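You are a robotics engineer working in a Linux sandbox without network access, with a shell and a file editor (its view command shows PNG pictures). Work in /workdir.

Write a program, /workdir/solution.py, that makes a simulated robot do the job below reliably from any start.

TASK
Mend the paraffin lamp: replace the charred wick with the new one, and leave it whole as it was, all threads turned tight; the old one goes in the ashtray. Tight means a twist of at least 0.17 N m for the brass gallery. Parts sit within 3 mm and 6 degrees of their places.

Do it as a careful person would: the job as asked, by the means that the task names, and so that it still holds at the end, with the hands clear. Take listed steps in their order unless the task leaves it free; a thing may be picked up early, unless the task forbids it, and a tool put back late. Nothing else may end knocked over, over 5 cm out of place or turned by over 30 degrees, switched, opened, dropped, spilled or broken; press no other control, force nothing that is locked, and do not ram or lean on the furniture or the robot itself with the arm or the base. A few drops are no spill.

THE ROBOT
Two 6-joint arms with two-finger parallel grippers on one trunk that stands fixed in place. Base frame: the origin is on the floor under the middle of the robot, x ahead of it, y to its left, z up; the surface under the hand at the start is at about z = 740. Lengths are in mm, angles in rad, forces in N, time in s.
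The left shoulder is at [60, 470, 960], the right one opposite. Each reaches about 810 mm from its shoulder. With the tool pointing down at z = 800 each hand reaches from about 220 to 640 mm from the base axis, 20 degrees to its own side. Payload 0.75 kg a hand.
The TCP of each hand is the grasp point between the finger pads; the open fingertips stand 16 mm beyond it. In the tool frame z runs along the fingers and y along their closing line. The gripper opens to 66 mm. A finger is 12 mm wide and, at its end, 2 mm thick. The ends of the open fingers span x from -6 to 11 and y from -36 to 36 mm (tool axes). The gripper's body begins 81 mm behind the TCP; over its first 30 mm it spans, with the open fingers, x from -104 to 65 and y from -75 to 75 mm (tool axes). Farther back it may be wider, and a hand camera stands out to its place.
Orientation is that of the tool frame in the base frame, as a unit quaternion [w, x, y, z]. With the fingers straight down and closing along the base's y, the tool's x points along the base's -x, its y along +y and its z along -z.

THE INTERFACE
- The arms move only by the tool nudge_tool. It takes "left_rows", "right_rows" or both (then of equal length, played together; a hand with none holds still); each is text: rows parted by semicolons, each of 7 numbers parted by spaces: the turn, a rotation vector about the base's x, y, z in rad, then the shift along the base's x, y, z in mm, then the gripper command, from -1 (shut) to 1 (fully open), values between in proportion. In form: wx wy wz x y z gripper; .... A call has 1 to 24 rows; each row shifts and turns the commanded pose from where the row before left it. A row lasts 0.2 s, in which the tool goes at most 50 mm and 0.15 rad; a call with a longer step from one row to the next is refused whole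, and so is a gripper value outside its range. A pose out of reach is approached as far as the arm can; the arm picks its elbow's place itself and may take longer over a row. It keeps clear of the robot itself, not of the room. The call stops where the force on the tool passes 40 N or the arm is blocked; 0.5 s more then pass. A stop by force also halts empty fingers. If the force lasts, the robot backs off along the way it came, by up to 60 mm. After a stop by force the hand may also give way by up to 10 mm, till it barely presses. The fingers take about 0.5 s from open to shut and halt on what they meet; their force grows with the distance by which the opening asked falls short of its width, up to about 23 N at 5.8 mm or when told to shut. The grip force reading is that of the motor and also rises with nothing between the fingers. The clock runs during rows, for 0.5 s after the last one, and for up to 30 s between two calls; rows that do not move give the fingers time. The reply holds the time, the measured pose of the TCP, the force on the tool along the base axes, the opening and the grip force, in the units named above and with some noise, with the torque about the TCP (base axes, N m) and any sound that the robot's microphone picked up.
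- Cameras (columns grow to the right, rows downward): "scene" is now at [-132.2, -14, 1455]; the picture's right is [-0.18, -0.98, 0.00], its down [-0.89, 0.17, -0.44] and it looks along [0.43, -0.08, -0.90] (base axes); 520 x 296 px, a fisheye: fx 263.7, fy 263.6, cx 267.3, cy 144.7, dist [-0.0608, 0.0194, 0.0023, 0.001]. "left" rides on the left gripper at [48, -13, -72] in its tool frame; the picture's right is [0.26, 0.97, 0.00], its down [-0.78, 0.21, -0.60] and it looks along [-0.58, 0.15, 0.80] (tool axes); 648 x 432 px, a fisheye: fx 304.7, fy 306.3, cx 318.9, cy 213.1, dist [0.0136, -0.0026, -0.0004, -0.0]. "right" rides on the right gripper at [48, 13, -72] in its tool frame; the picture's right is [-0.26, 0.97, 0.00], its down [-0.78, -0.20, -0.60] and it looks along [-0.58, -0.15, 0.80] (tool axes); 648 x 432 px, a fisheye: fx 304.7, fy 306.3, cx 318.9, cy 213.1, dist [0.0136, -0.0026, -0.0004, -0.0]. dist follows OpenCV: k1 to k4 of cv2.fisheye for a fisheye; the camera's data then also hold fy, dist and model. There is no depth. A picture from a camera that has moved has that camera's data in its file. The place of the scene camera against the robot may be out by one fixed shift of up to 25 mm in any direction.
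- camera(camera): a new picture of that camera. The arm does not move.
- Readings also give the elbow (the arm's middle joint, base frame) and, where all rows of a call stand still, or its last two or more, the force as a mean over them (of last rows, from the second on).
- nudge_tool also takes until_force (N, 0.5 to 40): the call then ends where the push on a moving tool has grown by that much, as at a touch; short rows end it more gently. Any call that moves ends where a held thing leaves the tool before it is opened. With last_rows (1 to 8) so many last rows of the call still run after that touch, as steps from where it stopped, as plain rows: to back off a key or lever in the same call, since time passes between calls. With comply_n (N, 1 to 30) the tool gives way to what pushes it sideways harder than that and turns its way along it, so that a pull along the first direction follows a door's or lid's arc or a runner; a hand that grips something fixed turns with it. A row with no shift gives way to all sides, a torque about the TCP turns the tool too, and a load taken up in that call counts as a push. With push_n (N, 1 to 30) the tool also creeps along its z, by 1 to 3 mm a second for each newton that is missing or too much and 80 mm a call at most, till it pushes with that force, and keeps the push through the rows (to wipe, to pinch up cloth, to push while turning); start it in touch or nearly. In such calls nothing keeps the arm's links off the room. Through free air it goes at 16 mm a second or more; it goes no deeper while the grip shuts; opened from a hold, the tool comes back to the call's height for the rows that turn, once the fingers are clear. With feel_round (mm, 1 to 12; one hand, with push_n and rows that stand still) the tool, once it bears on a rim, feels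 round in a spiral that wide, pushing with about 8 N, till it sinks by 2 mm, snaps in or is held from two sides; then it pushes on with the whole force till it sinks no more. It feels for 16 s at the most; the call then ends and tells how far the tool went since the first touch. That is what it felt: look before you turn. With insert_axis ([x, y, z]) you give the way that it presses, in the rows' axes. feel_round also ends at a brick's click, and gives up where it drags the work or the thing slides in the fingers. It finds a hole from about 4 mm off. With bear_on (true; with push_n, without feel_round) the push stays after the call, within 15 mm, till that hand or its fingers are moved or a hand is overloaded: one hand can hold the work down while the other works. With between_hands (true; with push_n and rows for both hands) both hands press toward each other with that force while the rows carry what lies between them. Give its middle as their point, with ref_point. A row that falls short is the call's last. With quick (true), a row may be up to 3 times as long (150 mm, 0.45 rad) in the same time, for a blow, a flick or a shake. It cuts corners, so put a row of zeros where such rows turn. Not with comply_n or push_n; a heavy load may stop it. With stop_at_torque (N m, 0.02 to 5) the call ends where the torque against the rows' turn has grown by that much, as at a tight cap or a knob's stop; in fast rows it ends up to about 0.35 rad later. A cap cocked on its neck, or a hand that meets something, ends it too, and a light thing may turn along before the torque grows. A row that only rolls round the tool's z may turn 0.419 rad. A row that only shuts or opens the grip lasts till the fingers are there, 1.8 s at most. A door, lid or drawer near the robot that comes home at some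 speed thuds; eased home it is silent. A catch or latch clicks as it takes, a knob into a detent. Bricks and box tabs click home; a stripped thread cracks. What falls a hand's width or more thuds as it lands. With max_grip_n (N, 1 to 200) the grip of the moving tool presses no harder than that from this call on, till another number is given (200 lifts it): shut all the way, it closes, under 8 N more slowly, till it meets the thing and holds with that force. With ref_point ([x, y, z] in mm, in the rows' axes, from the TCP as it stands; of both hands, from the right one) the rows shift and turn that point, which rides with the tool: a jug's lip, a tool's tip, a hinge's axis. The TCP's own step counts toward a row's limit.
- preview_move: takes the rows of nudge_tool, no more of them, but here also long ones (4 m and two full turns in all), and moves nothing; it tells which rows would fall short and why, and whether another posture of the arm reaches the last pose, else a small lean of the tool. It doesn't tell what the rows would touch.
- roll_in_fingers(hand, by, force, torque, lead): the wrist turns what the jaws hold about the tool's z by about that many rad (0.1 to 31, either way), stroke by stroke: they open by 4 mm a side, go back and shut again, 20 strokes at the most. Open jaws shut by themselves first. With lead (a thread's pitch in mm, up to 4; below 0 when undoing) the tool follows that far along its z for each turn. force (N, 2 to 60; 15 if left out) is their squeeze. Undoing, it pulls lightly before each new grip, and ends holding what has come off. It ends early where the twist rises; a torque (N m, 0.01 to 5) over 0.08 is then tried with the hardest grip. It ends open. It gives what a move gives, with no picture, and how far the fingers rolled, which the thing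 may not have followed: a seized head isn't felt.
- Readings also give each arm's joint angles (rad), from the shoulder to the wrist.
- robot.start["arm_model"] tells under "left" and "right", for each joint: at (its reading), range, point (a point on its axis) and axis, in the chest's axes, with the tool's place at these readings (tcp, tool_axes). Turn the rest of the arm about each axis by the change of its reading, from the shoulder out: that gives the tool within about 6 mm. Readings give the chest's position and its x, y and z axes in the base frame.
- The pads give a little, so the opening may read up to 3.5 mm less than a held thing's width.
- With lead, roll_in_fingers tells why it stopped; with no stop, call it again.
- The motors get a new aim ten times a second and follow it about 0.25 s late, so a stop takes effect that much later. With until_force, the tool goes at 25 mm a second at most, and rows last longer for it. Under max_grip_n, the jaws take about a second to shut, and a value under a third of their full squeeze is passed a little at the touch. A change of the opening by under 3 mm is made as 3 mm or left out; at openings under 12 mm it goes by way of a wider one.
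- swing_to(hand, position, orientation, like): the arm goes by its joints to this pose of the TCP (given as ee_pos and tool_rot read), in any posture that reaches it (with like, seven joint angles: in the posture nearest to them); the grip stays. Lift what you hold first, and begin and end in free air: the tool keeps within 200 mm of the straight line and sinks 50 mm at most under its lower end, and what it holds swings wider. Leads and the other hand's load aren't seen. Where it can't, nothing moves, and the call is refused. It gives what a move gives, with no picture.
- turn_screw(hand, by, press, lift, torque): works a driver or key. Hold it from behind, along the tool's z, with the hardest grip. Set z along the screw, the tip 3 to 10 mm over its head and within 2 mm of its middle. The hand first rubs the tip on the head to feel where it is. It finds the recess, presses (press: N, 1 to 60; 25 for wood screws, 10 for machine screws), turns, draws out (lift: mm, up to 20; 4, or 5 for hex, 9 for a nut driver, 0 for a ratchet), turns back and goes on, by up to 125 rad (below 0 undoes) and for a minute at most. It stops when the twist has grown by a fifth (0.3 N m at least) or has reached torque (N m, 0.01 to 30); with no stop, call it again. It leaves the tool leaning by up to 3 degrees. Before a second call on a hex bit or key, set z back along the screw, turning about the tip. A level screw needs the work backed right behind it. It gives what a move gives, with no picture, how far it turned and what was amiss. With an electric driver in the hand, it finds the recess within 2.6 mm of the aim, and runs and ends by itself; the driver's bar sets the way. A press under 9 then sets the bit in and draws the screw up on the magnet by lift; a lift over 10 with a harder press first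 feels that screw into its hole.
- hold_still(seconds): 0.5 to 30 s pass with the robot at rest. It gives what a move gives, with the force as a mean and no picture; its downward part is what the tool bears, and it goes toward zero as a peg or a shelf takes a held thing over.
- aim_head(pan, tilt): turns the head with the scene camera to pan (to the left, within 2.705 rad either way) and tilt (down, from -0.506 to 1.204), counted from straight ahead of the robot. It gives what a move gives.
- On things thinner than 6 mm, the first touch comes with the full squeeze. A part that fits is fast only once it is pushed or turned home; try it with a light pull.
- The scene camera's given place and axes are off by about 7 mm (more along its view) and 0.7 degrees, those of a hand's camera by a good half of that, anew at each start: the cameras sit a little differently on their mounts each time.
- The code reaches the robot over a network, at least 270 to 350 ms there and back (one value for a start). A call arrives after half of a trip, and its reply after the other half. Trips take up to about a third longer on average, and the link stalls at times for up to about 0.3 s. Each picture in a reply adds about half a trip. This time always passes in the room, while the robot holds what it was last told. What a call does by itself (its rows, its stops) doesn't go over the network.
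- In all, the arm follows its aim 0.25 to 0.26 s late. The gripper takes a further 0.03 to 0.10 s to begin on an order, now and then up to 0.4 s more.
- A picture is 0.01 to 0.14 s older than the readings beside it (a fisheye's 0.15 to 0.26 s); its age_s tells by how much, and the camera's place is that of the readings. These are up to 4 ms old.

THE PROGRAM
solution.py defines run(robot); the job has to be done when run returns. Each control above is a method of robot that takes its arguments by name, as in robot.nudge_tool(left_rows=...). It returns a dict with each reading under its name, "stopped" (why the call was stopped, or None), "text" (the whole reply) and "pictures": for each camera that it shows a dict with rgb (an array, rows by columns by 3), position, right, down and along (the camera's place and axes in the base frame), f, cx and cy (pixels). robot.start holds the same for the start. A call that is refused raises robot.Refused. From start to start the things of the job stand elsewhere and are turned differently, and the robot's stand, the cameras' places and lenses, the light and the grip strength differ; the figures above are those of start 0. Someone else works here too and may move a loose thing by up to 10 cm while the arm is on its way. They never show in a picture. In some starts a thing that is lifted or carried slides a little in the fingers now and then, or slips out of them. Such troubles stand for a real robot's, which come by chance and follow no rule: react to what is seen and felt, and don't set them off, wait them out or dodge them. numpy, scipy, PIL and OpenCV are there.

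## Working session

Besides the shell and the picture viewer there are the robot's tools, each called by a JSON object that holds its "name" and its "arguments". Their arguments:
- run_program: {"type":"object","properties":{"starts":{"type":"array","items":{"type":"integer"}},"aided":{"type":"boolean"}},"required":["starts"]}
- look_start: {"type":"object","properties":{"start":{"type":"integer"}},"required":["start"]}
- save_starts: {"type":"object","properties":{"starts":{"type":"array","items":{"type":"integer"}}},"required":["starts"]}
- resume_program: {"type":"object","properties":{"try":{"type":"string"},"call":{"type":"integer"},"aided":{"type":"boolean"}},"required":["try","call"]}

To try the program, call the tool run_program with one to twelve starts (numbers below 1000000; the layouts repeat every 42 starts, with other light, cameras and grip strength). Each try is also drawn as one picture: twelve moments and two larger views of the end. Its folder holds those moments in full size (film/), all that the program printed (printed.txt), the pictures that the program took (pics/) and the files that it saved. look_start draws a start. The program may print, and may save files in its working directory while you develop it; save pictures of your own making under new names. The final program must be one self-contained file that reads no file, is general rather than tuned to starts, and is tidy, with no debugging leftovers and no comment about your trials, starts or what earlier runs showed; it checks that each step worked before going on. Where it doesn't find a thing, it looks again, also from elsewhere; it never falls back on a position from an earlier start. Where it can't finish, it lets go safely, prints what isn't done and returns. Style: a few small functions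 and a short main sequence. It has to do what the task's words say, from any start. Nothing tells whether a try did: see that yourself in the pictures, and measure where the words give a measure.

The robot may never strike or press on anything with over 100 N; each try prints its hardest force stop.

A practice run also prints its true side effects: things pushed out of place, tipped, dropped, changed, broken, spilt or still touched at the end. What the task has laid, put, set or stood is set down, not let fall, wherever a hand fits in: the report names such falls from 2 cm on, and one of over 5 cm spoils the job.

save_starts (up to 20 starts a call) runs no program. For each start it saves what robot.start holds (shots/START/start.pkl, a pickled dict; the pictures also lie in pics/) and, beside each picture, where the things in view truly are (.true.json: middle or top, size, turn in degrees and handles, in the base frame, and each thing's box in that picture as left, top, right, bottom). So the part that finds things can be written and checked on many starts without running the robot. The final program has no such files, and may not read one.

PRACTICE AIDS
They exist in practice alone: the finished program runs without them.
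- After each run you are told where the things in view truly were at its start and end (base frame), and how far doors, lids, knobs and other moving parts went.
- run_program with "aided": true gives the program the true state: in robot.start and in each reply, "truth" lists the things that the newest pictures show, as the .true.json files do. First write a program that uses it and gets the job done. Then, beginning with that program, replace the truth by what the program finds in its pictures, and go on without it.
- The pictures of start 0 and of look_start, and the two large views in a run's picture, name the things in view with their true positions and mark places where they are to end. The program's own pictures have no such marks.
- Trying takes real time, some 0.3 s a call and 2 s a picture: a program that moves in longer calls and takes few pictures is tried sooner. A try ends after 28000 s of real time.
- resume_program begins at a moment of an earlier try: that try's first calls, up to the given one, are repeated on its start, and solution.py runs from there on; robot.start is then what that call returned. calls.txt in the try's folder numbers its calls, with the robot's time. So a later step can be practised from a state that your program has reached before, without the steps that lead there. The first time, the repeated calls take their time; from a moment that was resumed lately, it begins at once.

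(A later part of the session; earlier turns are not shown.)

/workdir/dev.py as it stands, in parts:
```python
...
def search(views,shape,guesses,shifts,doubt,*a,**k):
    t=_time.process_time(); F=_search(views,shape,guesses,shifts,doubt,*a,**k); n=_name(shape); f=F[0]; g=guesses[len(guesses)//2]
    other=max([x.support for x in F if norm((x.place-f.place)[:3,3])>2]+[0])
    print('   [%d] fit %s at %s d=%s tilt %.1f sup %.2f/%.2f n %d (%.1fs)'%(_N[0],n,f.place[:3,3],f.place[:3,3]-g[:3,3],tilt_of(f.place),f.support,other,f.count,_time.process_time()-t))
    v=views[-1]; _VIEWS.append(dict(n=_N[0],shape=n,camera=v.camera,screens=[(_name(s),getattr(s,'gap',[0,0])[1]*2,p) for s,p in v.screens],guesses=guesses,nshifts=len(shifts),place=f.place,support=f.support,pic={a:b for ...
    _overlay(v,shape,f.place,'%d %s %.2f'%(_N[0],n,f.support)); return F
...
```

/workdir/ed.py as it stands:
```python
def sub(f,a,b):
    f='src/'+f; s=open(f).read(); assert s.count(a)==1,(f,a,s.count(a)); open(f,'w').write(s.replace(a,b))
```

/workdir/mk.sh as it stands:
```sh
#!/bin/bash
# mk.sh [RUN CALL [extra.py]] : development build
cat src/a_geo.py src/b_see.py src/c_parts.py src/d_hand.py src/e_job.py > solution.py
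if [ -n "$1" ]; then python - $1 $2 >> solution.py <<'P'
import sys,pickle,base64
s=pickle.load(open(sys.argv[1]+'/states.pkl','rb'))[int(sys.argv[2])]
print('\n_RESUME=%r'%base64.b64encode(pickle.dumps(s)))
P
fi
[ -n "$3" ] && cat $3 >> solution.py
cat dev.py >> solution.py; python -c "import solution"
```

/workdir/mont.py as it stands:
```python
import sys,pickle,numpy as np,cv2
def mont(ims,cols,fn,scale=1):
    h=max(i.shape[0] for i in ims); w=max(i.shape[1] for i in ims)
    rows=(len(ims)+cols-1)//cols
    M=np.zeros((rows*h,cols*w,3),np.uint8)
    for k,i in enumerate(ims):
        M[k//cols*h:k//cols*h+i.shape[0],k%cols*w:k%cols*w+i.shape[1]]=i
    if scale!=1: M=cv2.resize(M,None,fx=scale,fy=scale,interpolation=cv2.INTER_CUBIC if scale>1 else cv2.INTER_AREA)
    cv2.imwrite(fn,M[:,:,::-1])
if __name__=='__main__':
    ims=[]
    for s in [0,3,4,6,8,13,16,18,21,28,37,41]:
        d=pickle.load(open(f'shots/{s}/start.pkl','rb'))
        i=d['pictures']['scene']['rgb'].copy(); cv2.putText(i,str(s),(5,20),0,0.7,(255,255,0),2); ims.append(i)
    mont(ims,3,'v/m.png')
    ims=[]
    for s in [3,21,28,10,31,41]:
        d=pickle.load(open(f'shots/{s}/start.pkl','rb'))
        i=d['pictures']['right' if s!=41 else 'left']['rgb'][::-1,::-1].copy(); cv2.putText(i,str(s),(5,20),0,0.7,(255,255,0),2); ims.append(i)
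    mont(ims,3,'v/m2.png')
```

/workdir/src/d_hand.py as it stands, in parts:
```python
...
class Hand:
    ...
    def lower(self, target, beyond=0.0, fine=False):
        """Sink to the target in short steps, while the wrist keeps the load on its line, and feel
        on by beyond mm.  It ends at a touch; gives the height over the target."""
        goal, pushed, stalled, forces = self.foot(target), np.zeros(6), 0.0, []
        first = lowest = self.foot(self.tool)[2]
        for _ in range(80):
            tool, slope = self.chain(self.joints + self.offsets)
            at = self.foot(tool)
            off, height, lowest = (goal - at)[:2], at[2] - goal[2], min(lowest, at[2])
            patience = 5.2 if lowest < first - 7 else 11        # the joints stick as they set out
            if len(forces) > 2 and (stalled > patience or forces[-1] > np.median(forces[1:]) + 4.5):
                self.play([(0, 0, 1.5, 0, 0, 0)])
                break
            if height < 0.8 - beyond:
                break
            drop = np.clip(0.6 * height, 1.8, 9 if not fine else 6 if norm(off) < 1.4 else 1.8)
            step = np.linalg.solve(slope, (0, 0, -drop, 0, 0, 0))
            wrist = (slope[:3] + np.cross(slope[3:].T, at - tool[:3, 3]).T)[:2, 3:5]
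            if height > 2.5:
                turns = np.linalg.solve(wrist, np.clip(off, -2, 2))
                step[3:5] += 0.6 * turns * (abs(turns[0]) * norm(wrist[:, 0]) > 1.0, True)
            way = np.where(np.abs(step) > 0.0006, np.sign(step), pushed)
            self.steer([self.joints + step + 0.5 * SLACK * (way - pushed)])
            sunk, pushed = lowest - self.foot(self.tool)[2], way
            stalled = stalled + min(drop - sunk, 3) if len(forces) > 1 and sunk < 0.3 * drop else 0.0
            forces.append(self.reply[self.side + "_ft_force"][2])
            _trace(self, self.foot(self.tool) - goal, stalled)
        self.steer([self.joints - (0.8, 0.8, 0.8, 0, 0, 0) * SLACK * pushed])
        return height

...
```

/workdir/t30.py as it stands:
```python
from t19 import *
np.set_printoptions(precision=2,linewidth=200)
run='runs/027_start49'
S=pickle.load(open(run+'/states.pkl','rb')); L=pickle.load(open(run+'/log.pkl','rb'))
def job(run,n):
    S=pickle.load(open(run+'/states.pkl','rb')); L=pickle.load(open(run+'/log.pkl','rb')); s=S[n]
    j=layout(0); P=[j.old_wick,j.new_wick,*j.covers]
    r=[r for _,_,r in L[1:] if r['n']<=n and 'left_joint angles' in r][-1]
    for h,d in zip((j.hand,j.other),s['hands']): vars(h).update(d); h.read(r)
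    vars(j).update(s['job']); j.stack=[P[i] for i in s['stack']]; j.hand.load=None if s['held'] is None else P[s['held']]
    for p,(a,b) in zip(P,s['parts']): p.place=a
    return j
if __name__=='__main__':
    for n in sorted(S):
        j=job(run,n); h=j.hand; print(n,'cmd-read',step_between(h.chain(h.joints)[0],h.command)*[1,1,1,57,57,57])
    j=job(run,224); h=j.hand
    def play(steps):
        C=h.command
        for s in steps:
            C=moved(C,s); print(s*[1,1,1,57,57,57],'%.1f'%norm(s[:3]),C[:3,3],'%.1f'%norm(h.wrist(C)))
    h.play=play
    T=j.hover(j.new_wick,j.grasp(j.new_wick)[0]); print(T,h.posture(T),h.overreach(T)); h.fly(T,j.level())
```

```bash
cd /workdir && cp solution.py old/final_039.py && ls runs/039_start123 && ls runs/039_start123/pics | grep -c png && ls runs/039_start123/pics | grep png | tail -75 | tr '\n' ' ' && cat t43.py && grep -n camera runs/039_start123/calls.txt | tail -62 | awk '{printf "%s(%s) ",$1,$2}'
```

```text
calls.txt
film
film.png
pics
printed.txt
solution.py
73
000_left.png 000_right.png 000_scene.png 008_scene.png 011_left.png 013_left.png 016_left.png 018_left.png 022_left.png 040_left.png 052_left.png 056_left.png 071_left.png 084_left.png 087_left.png 119_left.png 124_left.png 134_left.png 138_left.png 152_left.png 164_left.png 167_left.png 169_left.png 172_left.png 174_left.png 175_left.png 178_left.png 194_left.png 212_left.png 215_left.png 229_left.png 249_left.png 252_left.png 264_left.png 266_left.png 268_left.png 285_left.png 288_left.png 304_left.png 323_left.png 376_left.png 379_left.png 392_left.png 409_left.png 412_left.png 424_left.png 426_left.png 444_left.png 446_left.png 478_left.png 481_left.png 493_left.png 496_left.png 514_left.png 516_left.png 546_left.png 548_left.png 560_left.png 563_left.png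 579_left.png 582_left.png 612_left.png 615_left.png 626_left.png 629_left.png 650_left.png 652_left.png 682_left.png 684_left.png 696_left.png 700_left.png 717_left.png 720_left.png from t30 import *
import json,cv2
from vv import load
def viewof(j,f,opening=None):
    """view of a clean run's picture, with the calibration of job j"""
    h=j.hand; p=load(f); cam=frame(p['position'],[p[k] for k in ('right','down','along')])
    T=cam@inv(j.given); off=h.offsets; h.offsets=np.zeros(6)
    best=None
    for q0 in [h.joints]+[r for r in j.seeds]:
        try: q=h.solve(T,q0)
        except Trouble: continue
        if best is None or norm(q[3:]*(1,0,1))<norm(best[3:]*(1,0,1)): best=q
        break
    h.offsets=off; h.joints=best
    if opening: h.opening=opening
    w=h.view(p,h.tool); w.f=f; return w
def prep(run,n):
    j=job(run,n); L=pickle.load(open(run+'/log.pkl','rb'))
    i=[i for i,(a,k,r) in enumerate(L) if a=='camera' and 'left' in r['pictures']][5]; p=L[i][2]['pictures']['left']; r=L[i-1][2]
    j.given=inv(j.hand.chain(np.array(r['left_joint angles'])[JOINTS])[0])@frame(p['position'],[p[k] for k in ('right','down','along')])
    j.seeds=[np.array(r['left_joint angles'])[JOINTS]]; return j
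def show(w,shape,place,s=4,pad=30,tag=''):
    im=cv2.resize(w.rgb.astype(np.uint8),None,fx=s,fy=s,interpolation=cv2.INTER_CUBIC)
    P,_=w.outline(shape,place,3.); v=w.shows(P); U=w.project(P)
    for u,k in zip(U,v): cv2.circle(im,tuple(np.clip(np.round((u+.5)*s-.5),-999,9999).astype(int)),1,(0,0,255) if k else (255,0,255),-1)
    a=np.clip(U.min(0)-pad,0,w.size-30).astype(int)*s; b=np.clip(U.max(0)+pad,30,w.size).astype(int)*s; im=np.ascontiguousarray(im[a[1]:b[1],a[0]:b[0]][::-1,::-1])
    cv2.putText(im,tag,(2,14),0,.5,(0,0,0),3); cv2.putText(im,tag,(2,14),0,.5,(255,255,255),1); return im
from mont import mont
if __name__=='__main__':
    S=pickle.load(open('runs/032_start105/states.pkl','rb')); print(sorted(S))
    j=prep('runs/032_start105',323); p=j.new_wick; ims=[]
    for n,op in ((201,42),(203,66),(205,66),(208,42)):
        w=viewof(j,'runs/031_start105/pics/%03d_left.json'%n,op)
        pts=j.vacant(np.array([440,-90,749.])+grid(120,2),p)
        B=np.linspace(0,2*np.pi,24,endpoint=False); G=[WICK.laid(pts.mean(0),76,b) for b in B]
        F=search([w],WICK,G,pts-pts.mean(0),spread(3,2,4),2,30); f=F[0]
        g=[x for x in F if x.place[:3,2]@f.place[:3,2]<0][:1]
        for x in [f]+g:
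            print(n,x.place[:3,3],x.place[:3,2],'%.2f'%x.support,x.count); ims.append(show(w,WICK,x.place,5,20,'%d %.2f'%(n,x.support)))
    mont(ims,4,'v/a.png')
44:44(89.8) 56:56(109.2) 67:67(122.7) 69:69(128.3) 96:96(180.1) 100:100(190.4) 109:109(201.4) 112:112(208.1) 125:125(228.1) 136:136(241.6) 138:138(246.9) 140:140(253.6) 142:142(261.7) 144:144(265.7) 145:145(266.6) 148:148(272.1) 162:162(294.4) 179:179(314.8) 182:182(321.1) 195:195(340.9) 213:213(361.6) 216:216(367.9) 227:227(384.0) 229:229(386.8) 231:231(389.5) 247:247(408.2) 250:250(415.1) 265:265(436.9) 283:283(458.6) 333:333(532.1) 336:336(539.3) 348:348(557.9) 365:365(578.3) 368:368(586.9) 379:379(605.0) 381:381(609.6) 398:398(642.1) 400:400(646.7) 430:430(708.5) 433:433(715.7) 444:444(733.0) 447:447(739.2) 464:464(777.6) 466:466(782.4) 495:495(842.9) 497:497(848.4) 508:508(866.0) 511:511(872.2) 526:526(908.5) 529:529(914.8) 558:558(974.2) 561:561(981.3) 572:572(998.4) 575:575(1004.7) 595:595(1046.3) 597:597(1050.9) 626:626(1110.2) 628:628(1115.6) 639:639(1132.7) 643:643(1140.7) 659:659(1178.0) 662:662(1184.3) 
```

View /workdir/runs/039_start123/film.png

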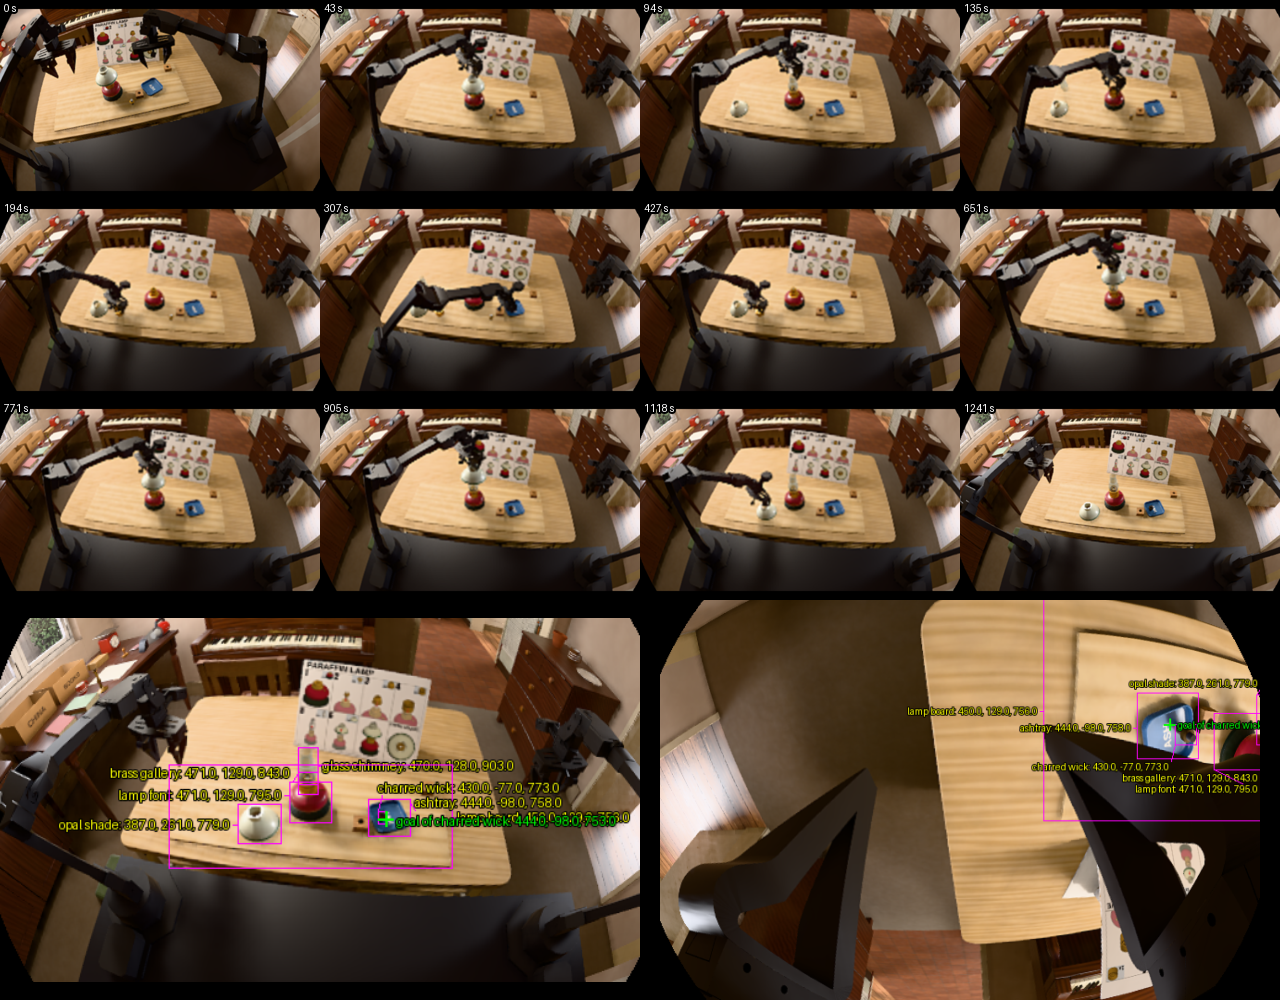

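```bash
cd /workdir && python - <<'E'
import cv2,numpy as np
ims=[]
for n in (392,409,412,424,426,444,446,478,481,493,496,514):
    im=cv2.imread('runs/039_start123/pics/%03d_left.png'%n)[::-1,::-1].copy(); cv2.putText(im,str(n),(4,24),0,.8,(255,255,255),2); ims.append(cv2.resize(im,None,fx=.75,fy=.75,interpolation=cv2.INTER_AREA))
cv2.imwrite('v/a.png',np.vstack([np.hstack(ims[i:i+4]) for i in range(0,12,4)]))
E
sed -n '376,432p' runs/039_start123/calls.txt | cut -c1-60 | paste - - - ; ls runs/039_start123/film
```

```text
376 597.3 s nudge_tool	377 599.5 s nudge_tool	378 604.6 s nudge_tool
379 605.0 s camera	380 609.2 s nudge_tool	381 609.6 s camera
382 611.2 s nudge_tool	383 612.2 s nudge_tool	384 613.3 s nudge_tool
385 614.3 s nudge_tool	386 615.4 s nudge_tool	387 616.4 s nudge_tool
388 617.5 s nudge_tool	389 618.5 s nudge_tool	390 619.6 s nudge_tool
391 620.6 s nudge_tool	392 621.7 s nudge_tool	393 622.7 s nudge_tool
394 624.4 s nudge_tool	395 635.0 s nudge_tool	396 638.1 s nudge_tool
397 641.8 s nudge_tool	398 642.1 s camera	399 646.4 s nudge_tool
400 646.7 s camera	401 648.3 s nudge_tool	402 649.4 s nudge_tool
403 650.4 s nudge_tool	404 651.5 s nudge_tool	405 652.5 s nudge_tool
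406 653.6 s nudge_tool	407 654.6 s nudge_tool	408 655.7 s nudge_tool
409 656.7 s nudge_tool	410 657.8 s nudge_tool	411 658.9 s nudge_tool
412 660.0 s nudge_tool	413 661.0 s nudge_tool	414 662.7 s nudge_tool
415 679.7 s nudge_tool	416 682.4 s nudge_tool	417 687.3 s nudge_tool
418 689.2 s nudge_tool	419 690.2 s nudge_tool	420 691.3 s nudge_tool
421 692.3 s nudge_tool	422 693.4 s nudge_tool	423 694.4 s nudge_tool
424 695.5 s nudge_tool	425 696.5 s nudge_tool	426 697.6 s nudge_tool
427 700.1 s nudge_tool	428 704.7 s nudge_tool	429 708.2 s nudge_tool
430 708.5 s camera	431 713.7 s nudge_tool	432 715.3 s nudge_tool
00_0s.png
01_43s.png
02_94s.png
03_135s.png
04_194s.png
05_307s.png
06_427s.png
07_651s.png
08_771s.png
09_905s.png
10_1118s.png
11_1241s.png
```

View /workdir/v/a.png

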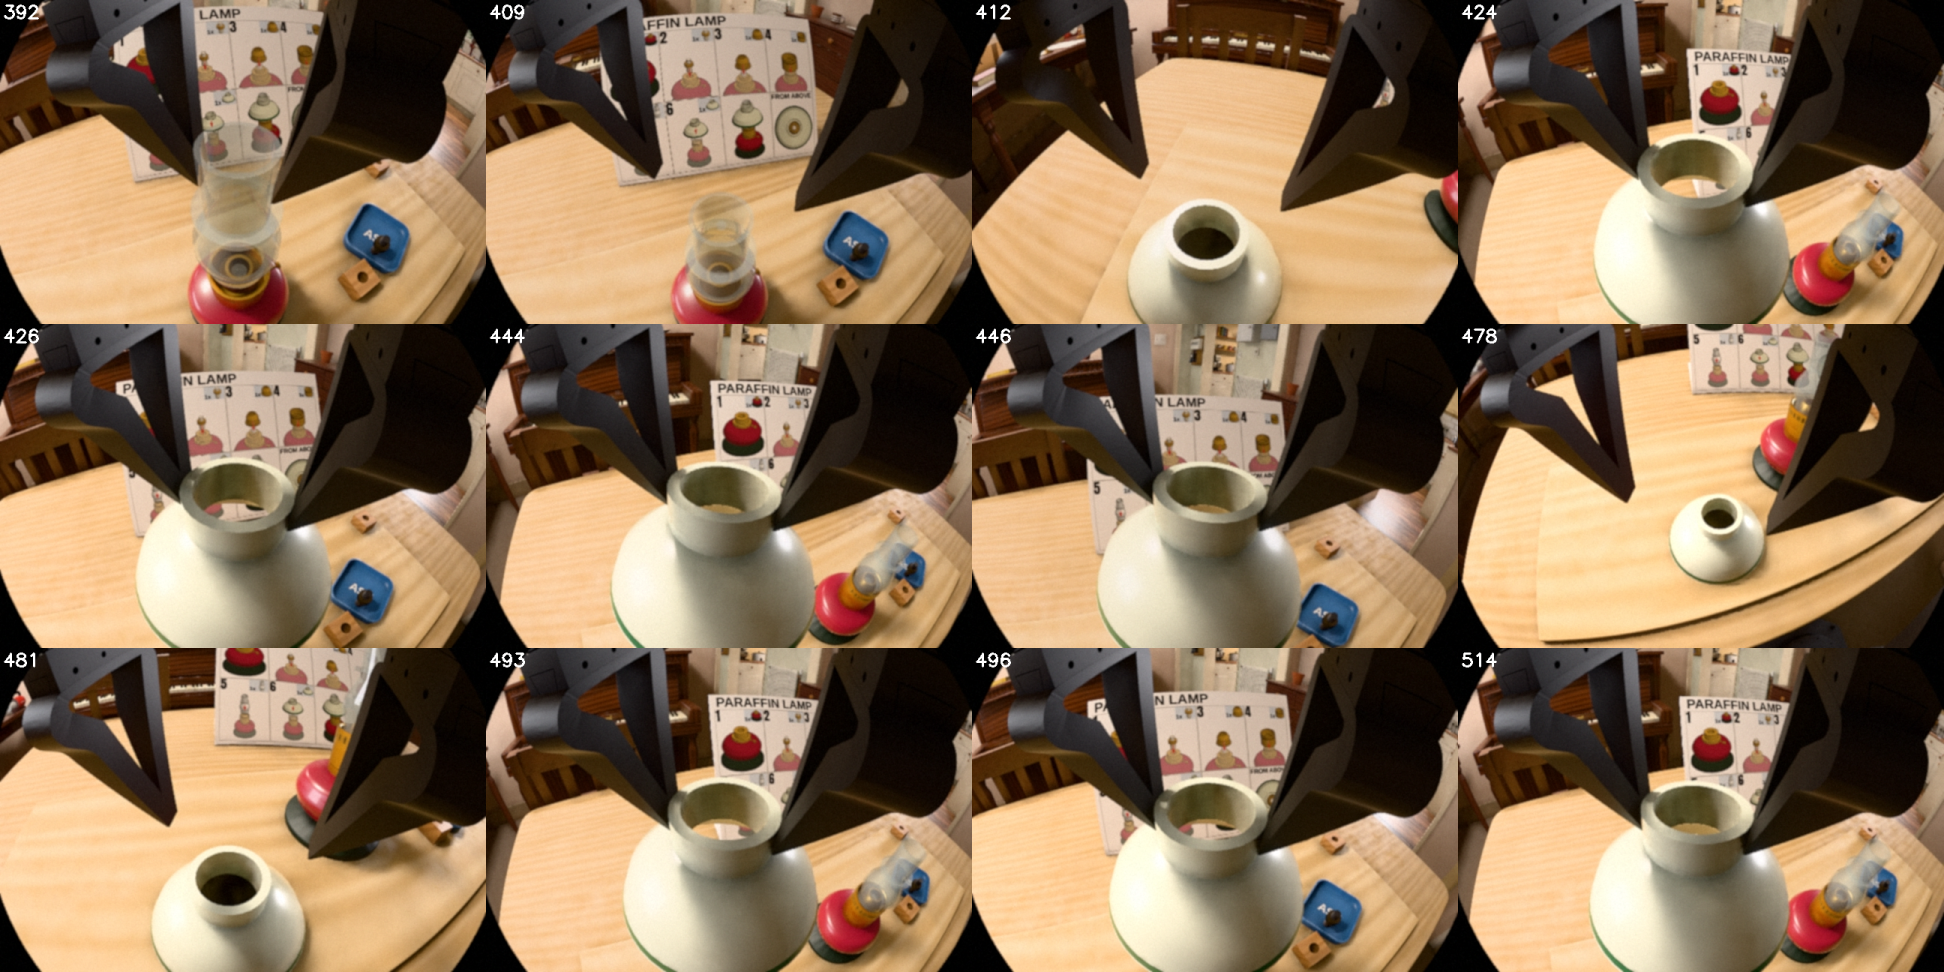

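```bash
cd /workdir && cat > t64.py <<'E'
import re,glob,sys,numpy as np
np.set_printoptions(precision=1,suppress=True)
for f in sorted(sum((glob.glob(a+'/trace.txt') for a in sys.argv[1:]),[])):
    T={}; on=False; rows=[]; feel=0; err=None; fit=None
    for l in open(f):
        m=re.search(r'truth (.*?) \[(.*?)\] yaw (\S+) tilt (\S+)',l)
        if m: T[m[1]]=np.r_[eval(m[2]),float(m[4])]
        if 'step 11' in l: on=True; ch0=T['glass chimney']-T['brass gallery']
        if not on: continue
        feel+='feel_in' in l
        m=re.search(r'\] lower \[(.*?)\] (\S+) \[(.*?)\]',l)
        if m:
            e=np.array(m[1].split(),float); s=T['opal shade']
            if 955<s[2]<990: rows.append(np.r_[(s-T['glass chimney'])[:2],(s-T['glass chimney'])[:2]-e[:2],s[3]])
    if rows:
        R=np.array(rows); g=T['brass gallery']; c=T['glass chimney']; s=T['opal shade']
        print(f[5:-10].ljust(14),'lamp',g[:2],'chim0',ch0[:2],'entry',R[-1,:2],'bias',R[:,2:4].mean(0),'tilt',R[-1,4],'feel',feel,'| end chim',(c-g)[:2],'shade',(s-g)[:2],'%.1f'%np.hypot(*(s-g)[:2]))
E
python t64.py 'runs/037_*' 'runs/038_*' 'runs/032_*' 'runs/03[56]_*' 'runs/029_*' | cut -c1-170
```

```text
029_start10    lamp [472. 136.] chim0 [-1.  0.] entry [-1.  0.] bias [-0.7 -0.2] tilt 1.0 feel 0 | end chim [ 1. -1.] shade [-1. -1.] 1.4
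029_start14    lamp [471. 180.] chim0 [ 1. -1.] entry [-1.  0.] bias [-1.2  0.1] tilt 1.0 feel 0 | end chim [ 0. -1.] shade [ 0. -2.] 2.0
029_start15    lamp [420. 130.] chim0 [0. 0.] entry [-1.  0.] bias [-0.4  0.1] tilt 0.0 feel 0 | end chim [ 0. -1.] shade [ 0. -1.] 1.0
029_start17    lamp [420. 181.] chim0 [ 0. -1.] entry [0. 1.] bias [ 0.6 -0. ] tilt 1.0 feel 0 | end chim [ 0. -1.] shade [ 1. -2.] 2.2
029_start19    lamp [370. 130.] chim0 [-1.  1.] entry [0. 0.] bias [-0.2  0.2] tilt 1.0 feel 0 | end chim [ 0. -1.] shade [0. 0.] 0.0
029_start25    lamp [421. 130.] chim0 [-1. -1.] entry [0. 0.] bias [-0.4 -0.4] tilt 1.0 feel 0 | end chim [ 0. -2.] shade [-1. -2.] 2.2
029_start3     lamp [370.  30.] chim0 [-1. -1.] entry [-2.  1.] bias [-0.4  0.5] tilt 1.0 feel 0 | end chim [-1. -2.] shade [-1. -1.] 1.4
029_start8     lamp [420. 230.] chim0 [-1. -1.] entry [0. 0.] bias [ 0.2 -0.1] tilt 0.0 feel 0 | end chim [ 0. -2.] shade [ 1. -2.] 2.2
029_start9     lamp [419. 180.] chim0 [ 1. -1.] entry [0. 0.] bias [0.2 0.3] tilt 0.0 feel 0 | end chim [ 1. -1.] shade [ 2. -1.] 2.2
032_start105   lamp [420. 131.] chim0 [0. 1.] entry [0. 0.] bias [-0.5 -0.6] tilt 1.0 feel 0 | end chim [1. 0.] shade [1. 0.] 1.0
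032_start108   lamp [420. 130.] chim0 [0. 2.] entry [0. 0.] bias [-0.6  0.1] tilt 1.0 feel 0 | end chim [0. 1.] shade [0. 2.] 2.0
037_start13    lamp [467.  80.] chim0 [1. 0.] entry [-2.  0.] bias [-1.3 -0.2] tilt 1.0 feel 0 | end chim [1. 0.] shade [-1.  0.] 1.0
037_start16    lamp [470.  80.] chim0 [ 0. -2.] entry [1. 1.] bias [0.2 0.5] tilt 1.0 feel 0 | end chim [ 0. -2.] shade [ 1. -3.] 3.2
037_start21    lamp [420. 130.] chim0 [0. 0.] entry [1. 0.] bias [ 0. -0.] tilt 0.0 feel 0 | end chim [ 0. -1.] shade [1. 0.] 1.0
037_start24    lamp [420. 130.] chim0 [ 1. -2.] entry [0. 2.] bias [0.4 1.4] tilt 1.0 feel 0 | end chim [ 1. -2.] shade [ 1. -2.] 2.2
037_start26    lamp [418.  33.] chim0 [1. 0.] entry [-2.  0.] bias [-1.1  0. ] tilt 1.0 feel 0 | end chim [1. 0.] shade [0. 0.] 0.0
037_start28    lamp [420.  30.] chim0 [-1.  0.] entry [-1.  0.] bias [-0.5  0.1] tilt 0.0 feel 0 | end chim [-1.  0.] shade [-1.  1.] 1.4
037_start29    lamp [469.  80.] chim0 [ 0. -1.] entry [-1.  2.] bias [-0.3  0.9] tilt 0.0 feel 0 | end chim [ 0. -1.] shade [-1.  0.] 1.0
037_start33    lamp [470.  80.] chim0 [0. 0.] entry [-2. -1.] bias [-1.6 -0.8] tilt 1.0 feel 0 | end chim [ 0. -1.] shade [ 1. -3.] 3.2
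037_start35    lamp [470.  80.] chim0 [-1.  0.] entry [-2.  1.] bias [-1.5  1.1] tilt 0.0 feel 0 | end chim [ 0. -1.] shade [-2. -1.] 2.2
037_start37    lamp [518. 130.] chim0 [ 1. -1.] entry [-1.  0.] bias [-0.4  0.2] tilt 0.0 feel 0 | end chim [ 1. -1.] shade [ 2. -1.] 2.2
037_start4     lamp [463.  74.] chim0 [ 0. -1.] entry [-1.  1.] bias [-0.4  0.8] tilt 1.0 feel 0 | end chim [ 0. -1.] shade [ 0. -1.] 1.0
038_start70    lamp [420.  30.] chim0 [-1.  0.] entry [0. 1.] bias [-0.1  0.5] tilt 1.0 feel 0 | end chim [ 0. -1.] shade [ 0. -1.] 1.0
```

```bash
cd /workdir && awk '/step 10/,0' runs/037_start33/trace.txt | grep -vE "truth (burner|charred|wick)" | sed -n '16,200p' | cut -c1-150
```

```text
      [336] truth glass chimney [472.0, 81.0, 937.0] yaw -89.0 tilt 1 foot 882.0
   [336] travel foot [472.4  82.1 884.1] z [  7.2  -6.8 -56.4] j6 0.047 w 32.1 F [-4.1, 4.4, -1.0] T [0.0, 0.13, -0.04]
      [337] truth glass chimney [472.0, 81.0, 937.0] yaw -89.0 tilt 0 foot 882.0
   [337] fit CHIMNEY at [472.   81.6 883.9] d=[-0.5 -0.6 -0.2] tilt 0.5 sup 0.60/0.00 n 481 (0.4s)
   [337] sight_load foot [472.   81.6 883.9] z [  7.2  -6.8 -56.4] j6 0.047 w 32.1 F [-4.1, 4.4, -1.0] T [0.0, 0.13, -0.04]
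      hold [ 19.3  -0.7 103. ] [-10.2   0.4 -56.4] change [ 0.1 -0.7 -0.2] 0.5
   [337] fit WITH_GALLERY at [469.1  81.2 752.1] d=[-1.   1.1  0.5] tilt 0.3 sup 0.53/0.43 n 285 (0.3s)
      [338] truth glass chimney [472.0, 80.0, 936.0] yaw -89.0 tilt 1 foot 880.0
      [338] lower [ 3.5 -1.4 31.5] 0.0 [10.4, -8.6, 3.0]
      [339] truth glass chimney [472.0, 80.0, 932.0] yaw -89.0 tilt 1 foot 877.0
      [339] lower [ 2.8 -0.8 27.5] 0.0 [12.0, -9.8, 3.4]
      [340] truth glass chimney [470.0, 82.0, 931.0] yaw -89.0 tilt 1 foot 876.0
      [340] lower [ 1.1  0.9 26.9] 0.0 [-2.8, 2.8, -1.7]
      [341] truth glass chimney [470.0, 81.0, 928.0] yaw -89.0 tilt 1 foot 872.0
      [341] lower [ 1.1  0.  23.1] 0.0 [8.1, -6.6, 2.8]
      [342] truth glass chimney [470.0, 81.0, 920.0] yaw -89.0 tilt 1 foot 865.0
      [342] lower [ 0.8  0.4 15.2] 0.0 [8.8, -10.2, 2.9]
      [343] truth glass chimney [470.0, 81.0, 913.0] yaw -89.0 tilt 1 foot 858.0
      [343] lower [ 0.6 -0.3  9.1] 0.0 [10.8, -10.9, 2.7]
      [344] truth glass chimney [470.0, 81.0, 907.0] yaw -89.0 tilt 1 foot 851.0
      [344] lower [0.2 0.1 2.2] 0.0 [11.6, -10.0, 3.0]
      [345] truth glass chimney [470.0, 80.0, 905.0] yaw -89.0 tilt 1 foot 849.0
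      [345] lower [ 0.6 -0.3  0.7] 0.0 [11.7, -10.2, 3.1]
      [346] truth glass chimney [470.0, 81.0, 903.0] yaw -89.0 tilt 1 foot 847.0
      [346] lower [ 1.1  0.1 -1.4] 0.0 [13.8, -14.0, 4.3]
      [347] lower [ 0.6  0.1 -2. ] 0.0 [13.0, -12.9, 6.1]
      [348] lower [ 0.9 -0.2 -1.1] 2.8 [13.0, -11.7, 5.6]
      [349] lower [ 0.5  0.2 -1.8] 4.8 [11.9, -11.6, 6.2]
      [350] truth glass chimney [470.0, 80.0, 903.0] yaw -89.0 tilt 1 foot 847.0
      [350] lower [ 1.1 -0.4 -2. ] 6.7 [9.6, -8.1, 6.8]
   [352] lower -> -2.0 foot [470.6  80.4 849.7] z [  7.   -7.3 -56.4] j6 0.045 w 32.1 F [4.8, -4.1, 5.1] T [0.29, 0.05, 0.11]
      [353] truth glass chimney [470.0, 80.0, 903.0] yaw -89.0 tilt 0 foot 848.0
   [355] fit CHIMNEY at [469.9  80.3 849.9] d=[ 0.8 -0.9 -1.2] tilt 0.2 sup 0.68/0.00 n 364 (0.3s)
   [355] fit CHIMNEY at [469.9  80.3 850. ] d=[ 0.8 -0.9 -1.1] tilt 0.2 sup 0.68/0.00 n 364 (0.4s)
   [355] put_on foot [471.2  82.1 984.4] z [  6.5  -6.7 -56.5] j6 0.045 w 66.0 F [-15.0, 12.9, -5.7] T [-0.14, -0.04, -0.04]
== [355] t=578 step 11 attempt shade
   [357] travel foot [383.6 404.4 841.1] z [ 20.  -13.8 -51.9] j6 -0.990 w 66.0 F [2.9, -0.9, -2.7] T [0.01, -0.03, 0.12]
   [358] fit SHADE at [381.5 405.3 748.1] d=[-0.5 -0.  -0.3] tilt 0.4 sup 0.78/0.00 n 434 (0.4s)
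   [359] travel foot [382.6 404.3 828. ] z [ 20.  -13.4 -52. ] j6 -1.056 w 66.0 F [-2.5, 1.0, -1.8] T [0.01, -0.05, -0.07]
      [360] lower [ 3.   0.4 25.5] 0.0 [1.1, 2.1, 2.5]
      [361] lower [ 1.6  0.8 16. ] 0.0 [1.9, -0.1, 3.9]
      [362] lower [0.4 0.3 7.3] 0.0 [2.0, -0.1, 4.2]
      [363] lower [-0.1 -0.3  3. ] 0.0 [1.5, -0.4, 4.6]
      [364] lower [ 0.1 -0.4  1.2] 0.0 [1.9, -0.5, 3.6]
      [365] lower [-0.2 -0.2 -1. ] 0.0 [2.0, 0.7, 4.3]
   [366] lower -> -1.0 foot [383.7 404.5 795. ] z [ 20.3 -13.3 -51.9] j6 -1.395 w 66.0 F [-1.0, 0.6, -1.0] T [0.01, -0.02, -0.07]
   [366] straddle foot [383.7 404.5 795. ] z [ 20.3 -13.3 -51.9] j6 -1.395 w 66.0 F [-1.0, 0.6, -1.0] T [0.01, -0.02, -0.07]
      [367] truth opal shade [380.0, 405.0, 779.0] yaw -57.0 tilt 0 foot 749.0
   [367] shut_on foot [384.9 403.7 796.2] z [ 20.5 -13.3 -51.8] j6 -1.389 w 45.8 F [-1.3, 0.5, 0.6] T [-0.05, -0.13, 0.13]
      [368] truth opal shade [376.0, 405.0, 808.0] yaw -58.0 tilt 1 foot 777.0
      [369] truth opal shade [527.0, 285.0, 1011.0] yaw -67.0 tilt 1 foot 979.0
   [369] travel foot [529.6 284.8 978.4] z [ 16.9 -16.5 -52.2] j6 -0.461 w 45.8 F [-0.4, 0.0, -1.7] T [-0.08, -0.11, -0.03]
   [370] fit SHADE at [528.6 285.  979.8] d=[-1.   0.3  1.4] tilt 1.3 sup 0.67/0.00 n 570 (0.4s)
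   [370] sight_load foot [528.6 285.  979.8] z [ 16.9 -16.5 -52.2] j6 -0.461 w 45.8 F [-0.4, 0.0, -1.7] T [-0.08, -0.11, -0.03]
      hold [25.6 -0.5 56.7] [-24.6   0.6 -51.8] change [-0.9 -0.5  1.4] 0.7
   [370] fit WITH_GALLERY at [470.3  80.9 747. ] d=[ 1.2 -0.3 -5.1] tilt 0.8 sup 0.61/0.39 n 166 (0.3s)
      [371] truth opal shade [470.0, 80.0, 1002.0] yaw -67.0 tilt 1 foot 971.0
   [371] travel foot [471.1  80.8 972.3] z [ 18.6 -15.9 -51.8] j6 0.061 w 45.8 F [-1.8, 1.4, -1.0] T [0.06, 0.03, 0.14]
   [372] fit SHADE at [471.3  80.9 972.3] d=[ 0.2  0.1 -0. ] tilt 0.9 sup 0.71/0.00 n 572 (0.4s)
   [372] sight_load foot [471.3  80.9 972.3] z [ 18.6 -15.9 -51.8] j6 0.061 w 45.8 F [-1.8, 1.4, -1.0] T [0.06, 0.03, 0.14]
      hold [25.5 -0.3 56.8] [-24.6   0.4 -51.8] change [ 0.1  0.2 -0. ] 0.2
      [373] truth opal shade [469.0, 79.0, 1000.0] yaw -67.0 tilt 1 foot 969.0
      [373] lower [ 0.9 -0.3 82.4] 0.0 [5.5, -5.9, 3.2]
      [374] truth opal shade [469.0, 79.0, 993.0] yaw -67.0 tilt 1 foot 962.0
      [374] lower [ 0.9 -0.3 75.5] 0.0 [7.4, -6.6, 3.1]
      [375] truth opal shade [468.0, 80.0, 984.0] yaw -67.0 tilt 1 foot 953.0
      [375] lower [-0.1  0.6 66.7] 0.0 [9.2, -8.5, 3.1]
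      [376] truth opal shade [468.0, 80.0, 978.0] yaw -67.0 tilt 1 foot 947.0
      [376] lower [-0.3  1.5 60.2] 0.0 [4.1, -4.0, 3.7]
      [377] truth opal shade [469.0, 80.0, 975.0] yaw -67.0 tilt 1 foot 945.0
      [377] lower [-0.1  0.9 57.2] 0.0 [5.2, -5.1, 3.2]
      [378] truth opal shade [469.0, 79.0, 973.0] yaw -67.0 tilt 1 foot 943.0
      [378] lower [ 0.5 -0.4 55.3] 0.0 [2.0, -3.1, 4.0]
      [379] truth opal shade [469.0, 79.0, 967.0] yaw -67.0 tilt 1 foot 937.0
      [379] lower [ 0.8 -0.7 50. ] 0.0 [2.4, -2.6, 3.8]
      [380] truth opal shade [468.0, 79.0, 961.0] yaw -67.0 tilt 1 foot 930.0
      [380] lower [-0.3  0.2 42.9] 0.0 [3.0, -2.6, 3.8]
      [381] truth opal shade [468.0, 79.0, 956.0] yaw -67.0 tilt 1 foot 926.0
      [381] lower [-0.2 -0.5 39.6] 0.0 [-0.7, 0.2, 1.4]
      [382] truth glass chimney [469.0, 80.0, 903.0] yaw -89.0 tilt 0 foot 848.0
      [382] truth opal shade [467.0, 80.0, 950.0] yaw -67.0 tilt 0 foot 919.0
      [382] lower [-1.2  1.  32.8] 0.0 [1.4, -1.8, 4.1]
      [383] truth opal shade [468.0, 79.0, 949.0] yaw -67.0 tilt 1 foot 918.0
      [383] lower [ 0.2 -0.4 32.1] 0.0 [0.8, -1.6, 4.1]
      [384] truth opal shade [468.0, 80.0, 943.0] yaw -67.0 tilt 1 foot 912.0
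      [384] lower [-0.6  0.4 26.4] 0.0 [2.0, -2.0, 3.8]
      [385] truth opal shade [468.0, 80.0, 937.0] yaw -67.0 tilt 1 foot 906.0
      [385] lower [-0.5  0.2 19.9] 0.0 [1.9, -1.8, 3.7]
      [386] truth opal shade [468.0, 79.0, 931.0] yaw -67.0 tilt 1 foot 901.0
      [386] lower [ 0.1 -0.5 14.5] 0.0 [1.1, -2.1, 4.2]
      [387] truth opal shade [468.0, 80.0, 923.0] yaw -67.0 tilt 1 foot 892.0
      [387] lower [-0.2  0.9  6. ] 0.0 [2.5, -2.3, 2.5]
      [388] truth glass chimney [469.0, 81.0, 903.0] yaw -88.0 tilt 0 foot 848.0
      [388] truth opal shade [467.0, 81.0, 920.0] yaw -67.0 tilt 1 foot 889.0
      [388] lower [-1.4  2.   2.7] 0.0 [-2.1, 2.2, 2.0]
      [389] truth glass chimney [469.0, 80.0, 903.0] yaw -88.0 tilt 0 foot 848.0
      [389] truth opal shade [469.0, 79.0, 919.0] yaw -67.0 tilt 1 foot 888.0
      [389] lower [ 0.8 -0.8  2.7] 1.8 [1.4, -1.7, 3.4]
      [390] truth opal shade [469.0, 79.0, 918.0] yaw -67.0 tilt 1 foot 886.0
      [390] lower [-0.2 -1.5  0.5] 0.0 [2.0, -1.5, 3.2]
      [391] truth opal shade [469.0, 79.0, 916.0] yaw -67.0 tilt 1 foot 884.0
      [391] lower [-0.2 -1.5 -1.4] 0.0 [2.4, -0.7, 4.2]
      [392] truth opal shade [469.0, 79.0, 915.0] yaw -67.0 tilt 1 foot 883.0
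      [392] lower [-0.3 -1.4 -2. ] 0.0 [1.8, -1.2, 4.5]
      [393] truth opal shade [469.0, 78.0, 915.0] yaw -67.0 tilt 1 foot 884.0
      [393] lower [ 0.5 -2.2 -2.6] 0.0 [1.3, 0.7, 4.5]
      [394] truth glass chimney [470.0, 79.0, 903.0] yaw -88.0 tilt 0 foot 848.0
      [394] truth opal shade [470.0, 78.0, 915.0] yaw -67.0 tilt 1 foot 884.0
      [394] lower [ 1.4 -3.1 -2.4] 2.1 [3.9, -2.5, 7.0]
      [395] truth opal shade [470.0, 77.0, 915.0] yaw -67.0 tilt 1 foot 884.0
      [395] lower [ 1.9 -3.6 -1.5] 5.0 [3.6, -3.0, 7.8]
      [396] lower [ 2.  -3.7 -2. ] 7.4 [4.5, -3.5, 9.3]
   [398] lower -> -2.0 foot [472.5  76.3 886.3] z [ 19.7 -17.5 -50.9] j6 0.072 w 45.6 F [1.9, -0.8, 2.7] T [-0.07, 0.06, -0.04]
      [399] truth glass chimney [470.0, 79.0, 903.0] yaw -89.0 tilt 0 foot 848.0
      [399] truth opal shade [471.0, 77.0, 915.0] yaw -67.0 tilt 0 foot 885.0
   [401] fit SHADE at [471.6  77.9 884.6] d=[ 1.3 -2.4 -3. ] tilt 0.1 sup 0.70/0.00 n 474 (0.3s)
   [401] fit SHADE at [471.6  77.9 884.6] d=[ 1.3 -2.4 -3. ] tilt 0.1 sup 0.70/0.00 n 476 (0.6s)
   [401] put_on foot [473.2  75.7 961.6] z [ 18.9 -16.6 -51.5] j6 0.075 w 65.7 F [7.5, -5.8, 0.5] T [0.03, -0.08, -0.05]
real time 1355 cpu 33 sim 651
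```

```bash
cd /workdir && python - <<'E'
from ed import sub
sub('d_hand.py','''            if height > 2.5:
                turns''','''            if fine or height > 2.5:
                turns''')
E
./mk.sh
```

```text
(no output)
```

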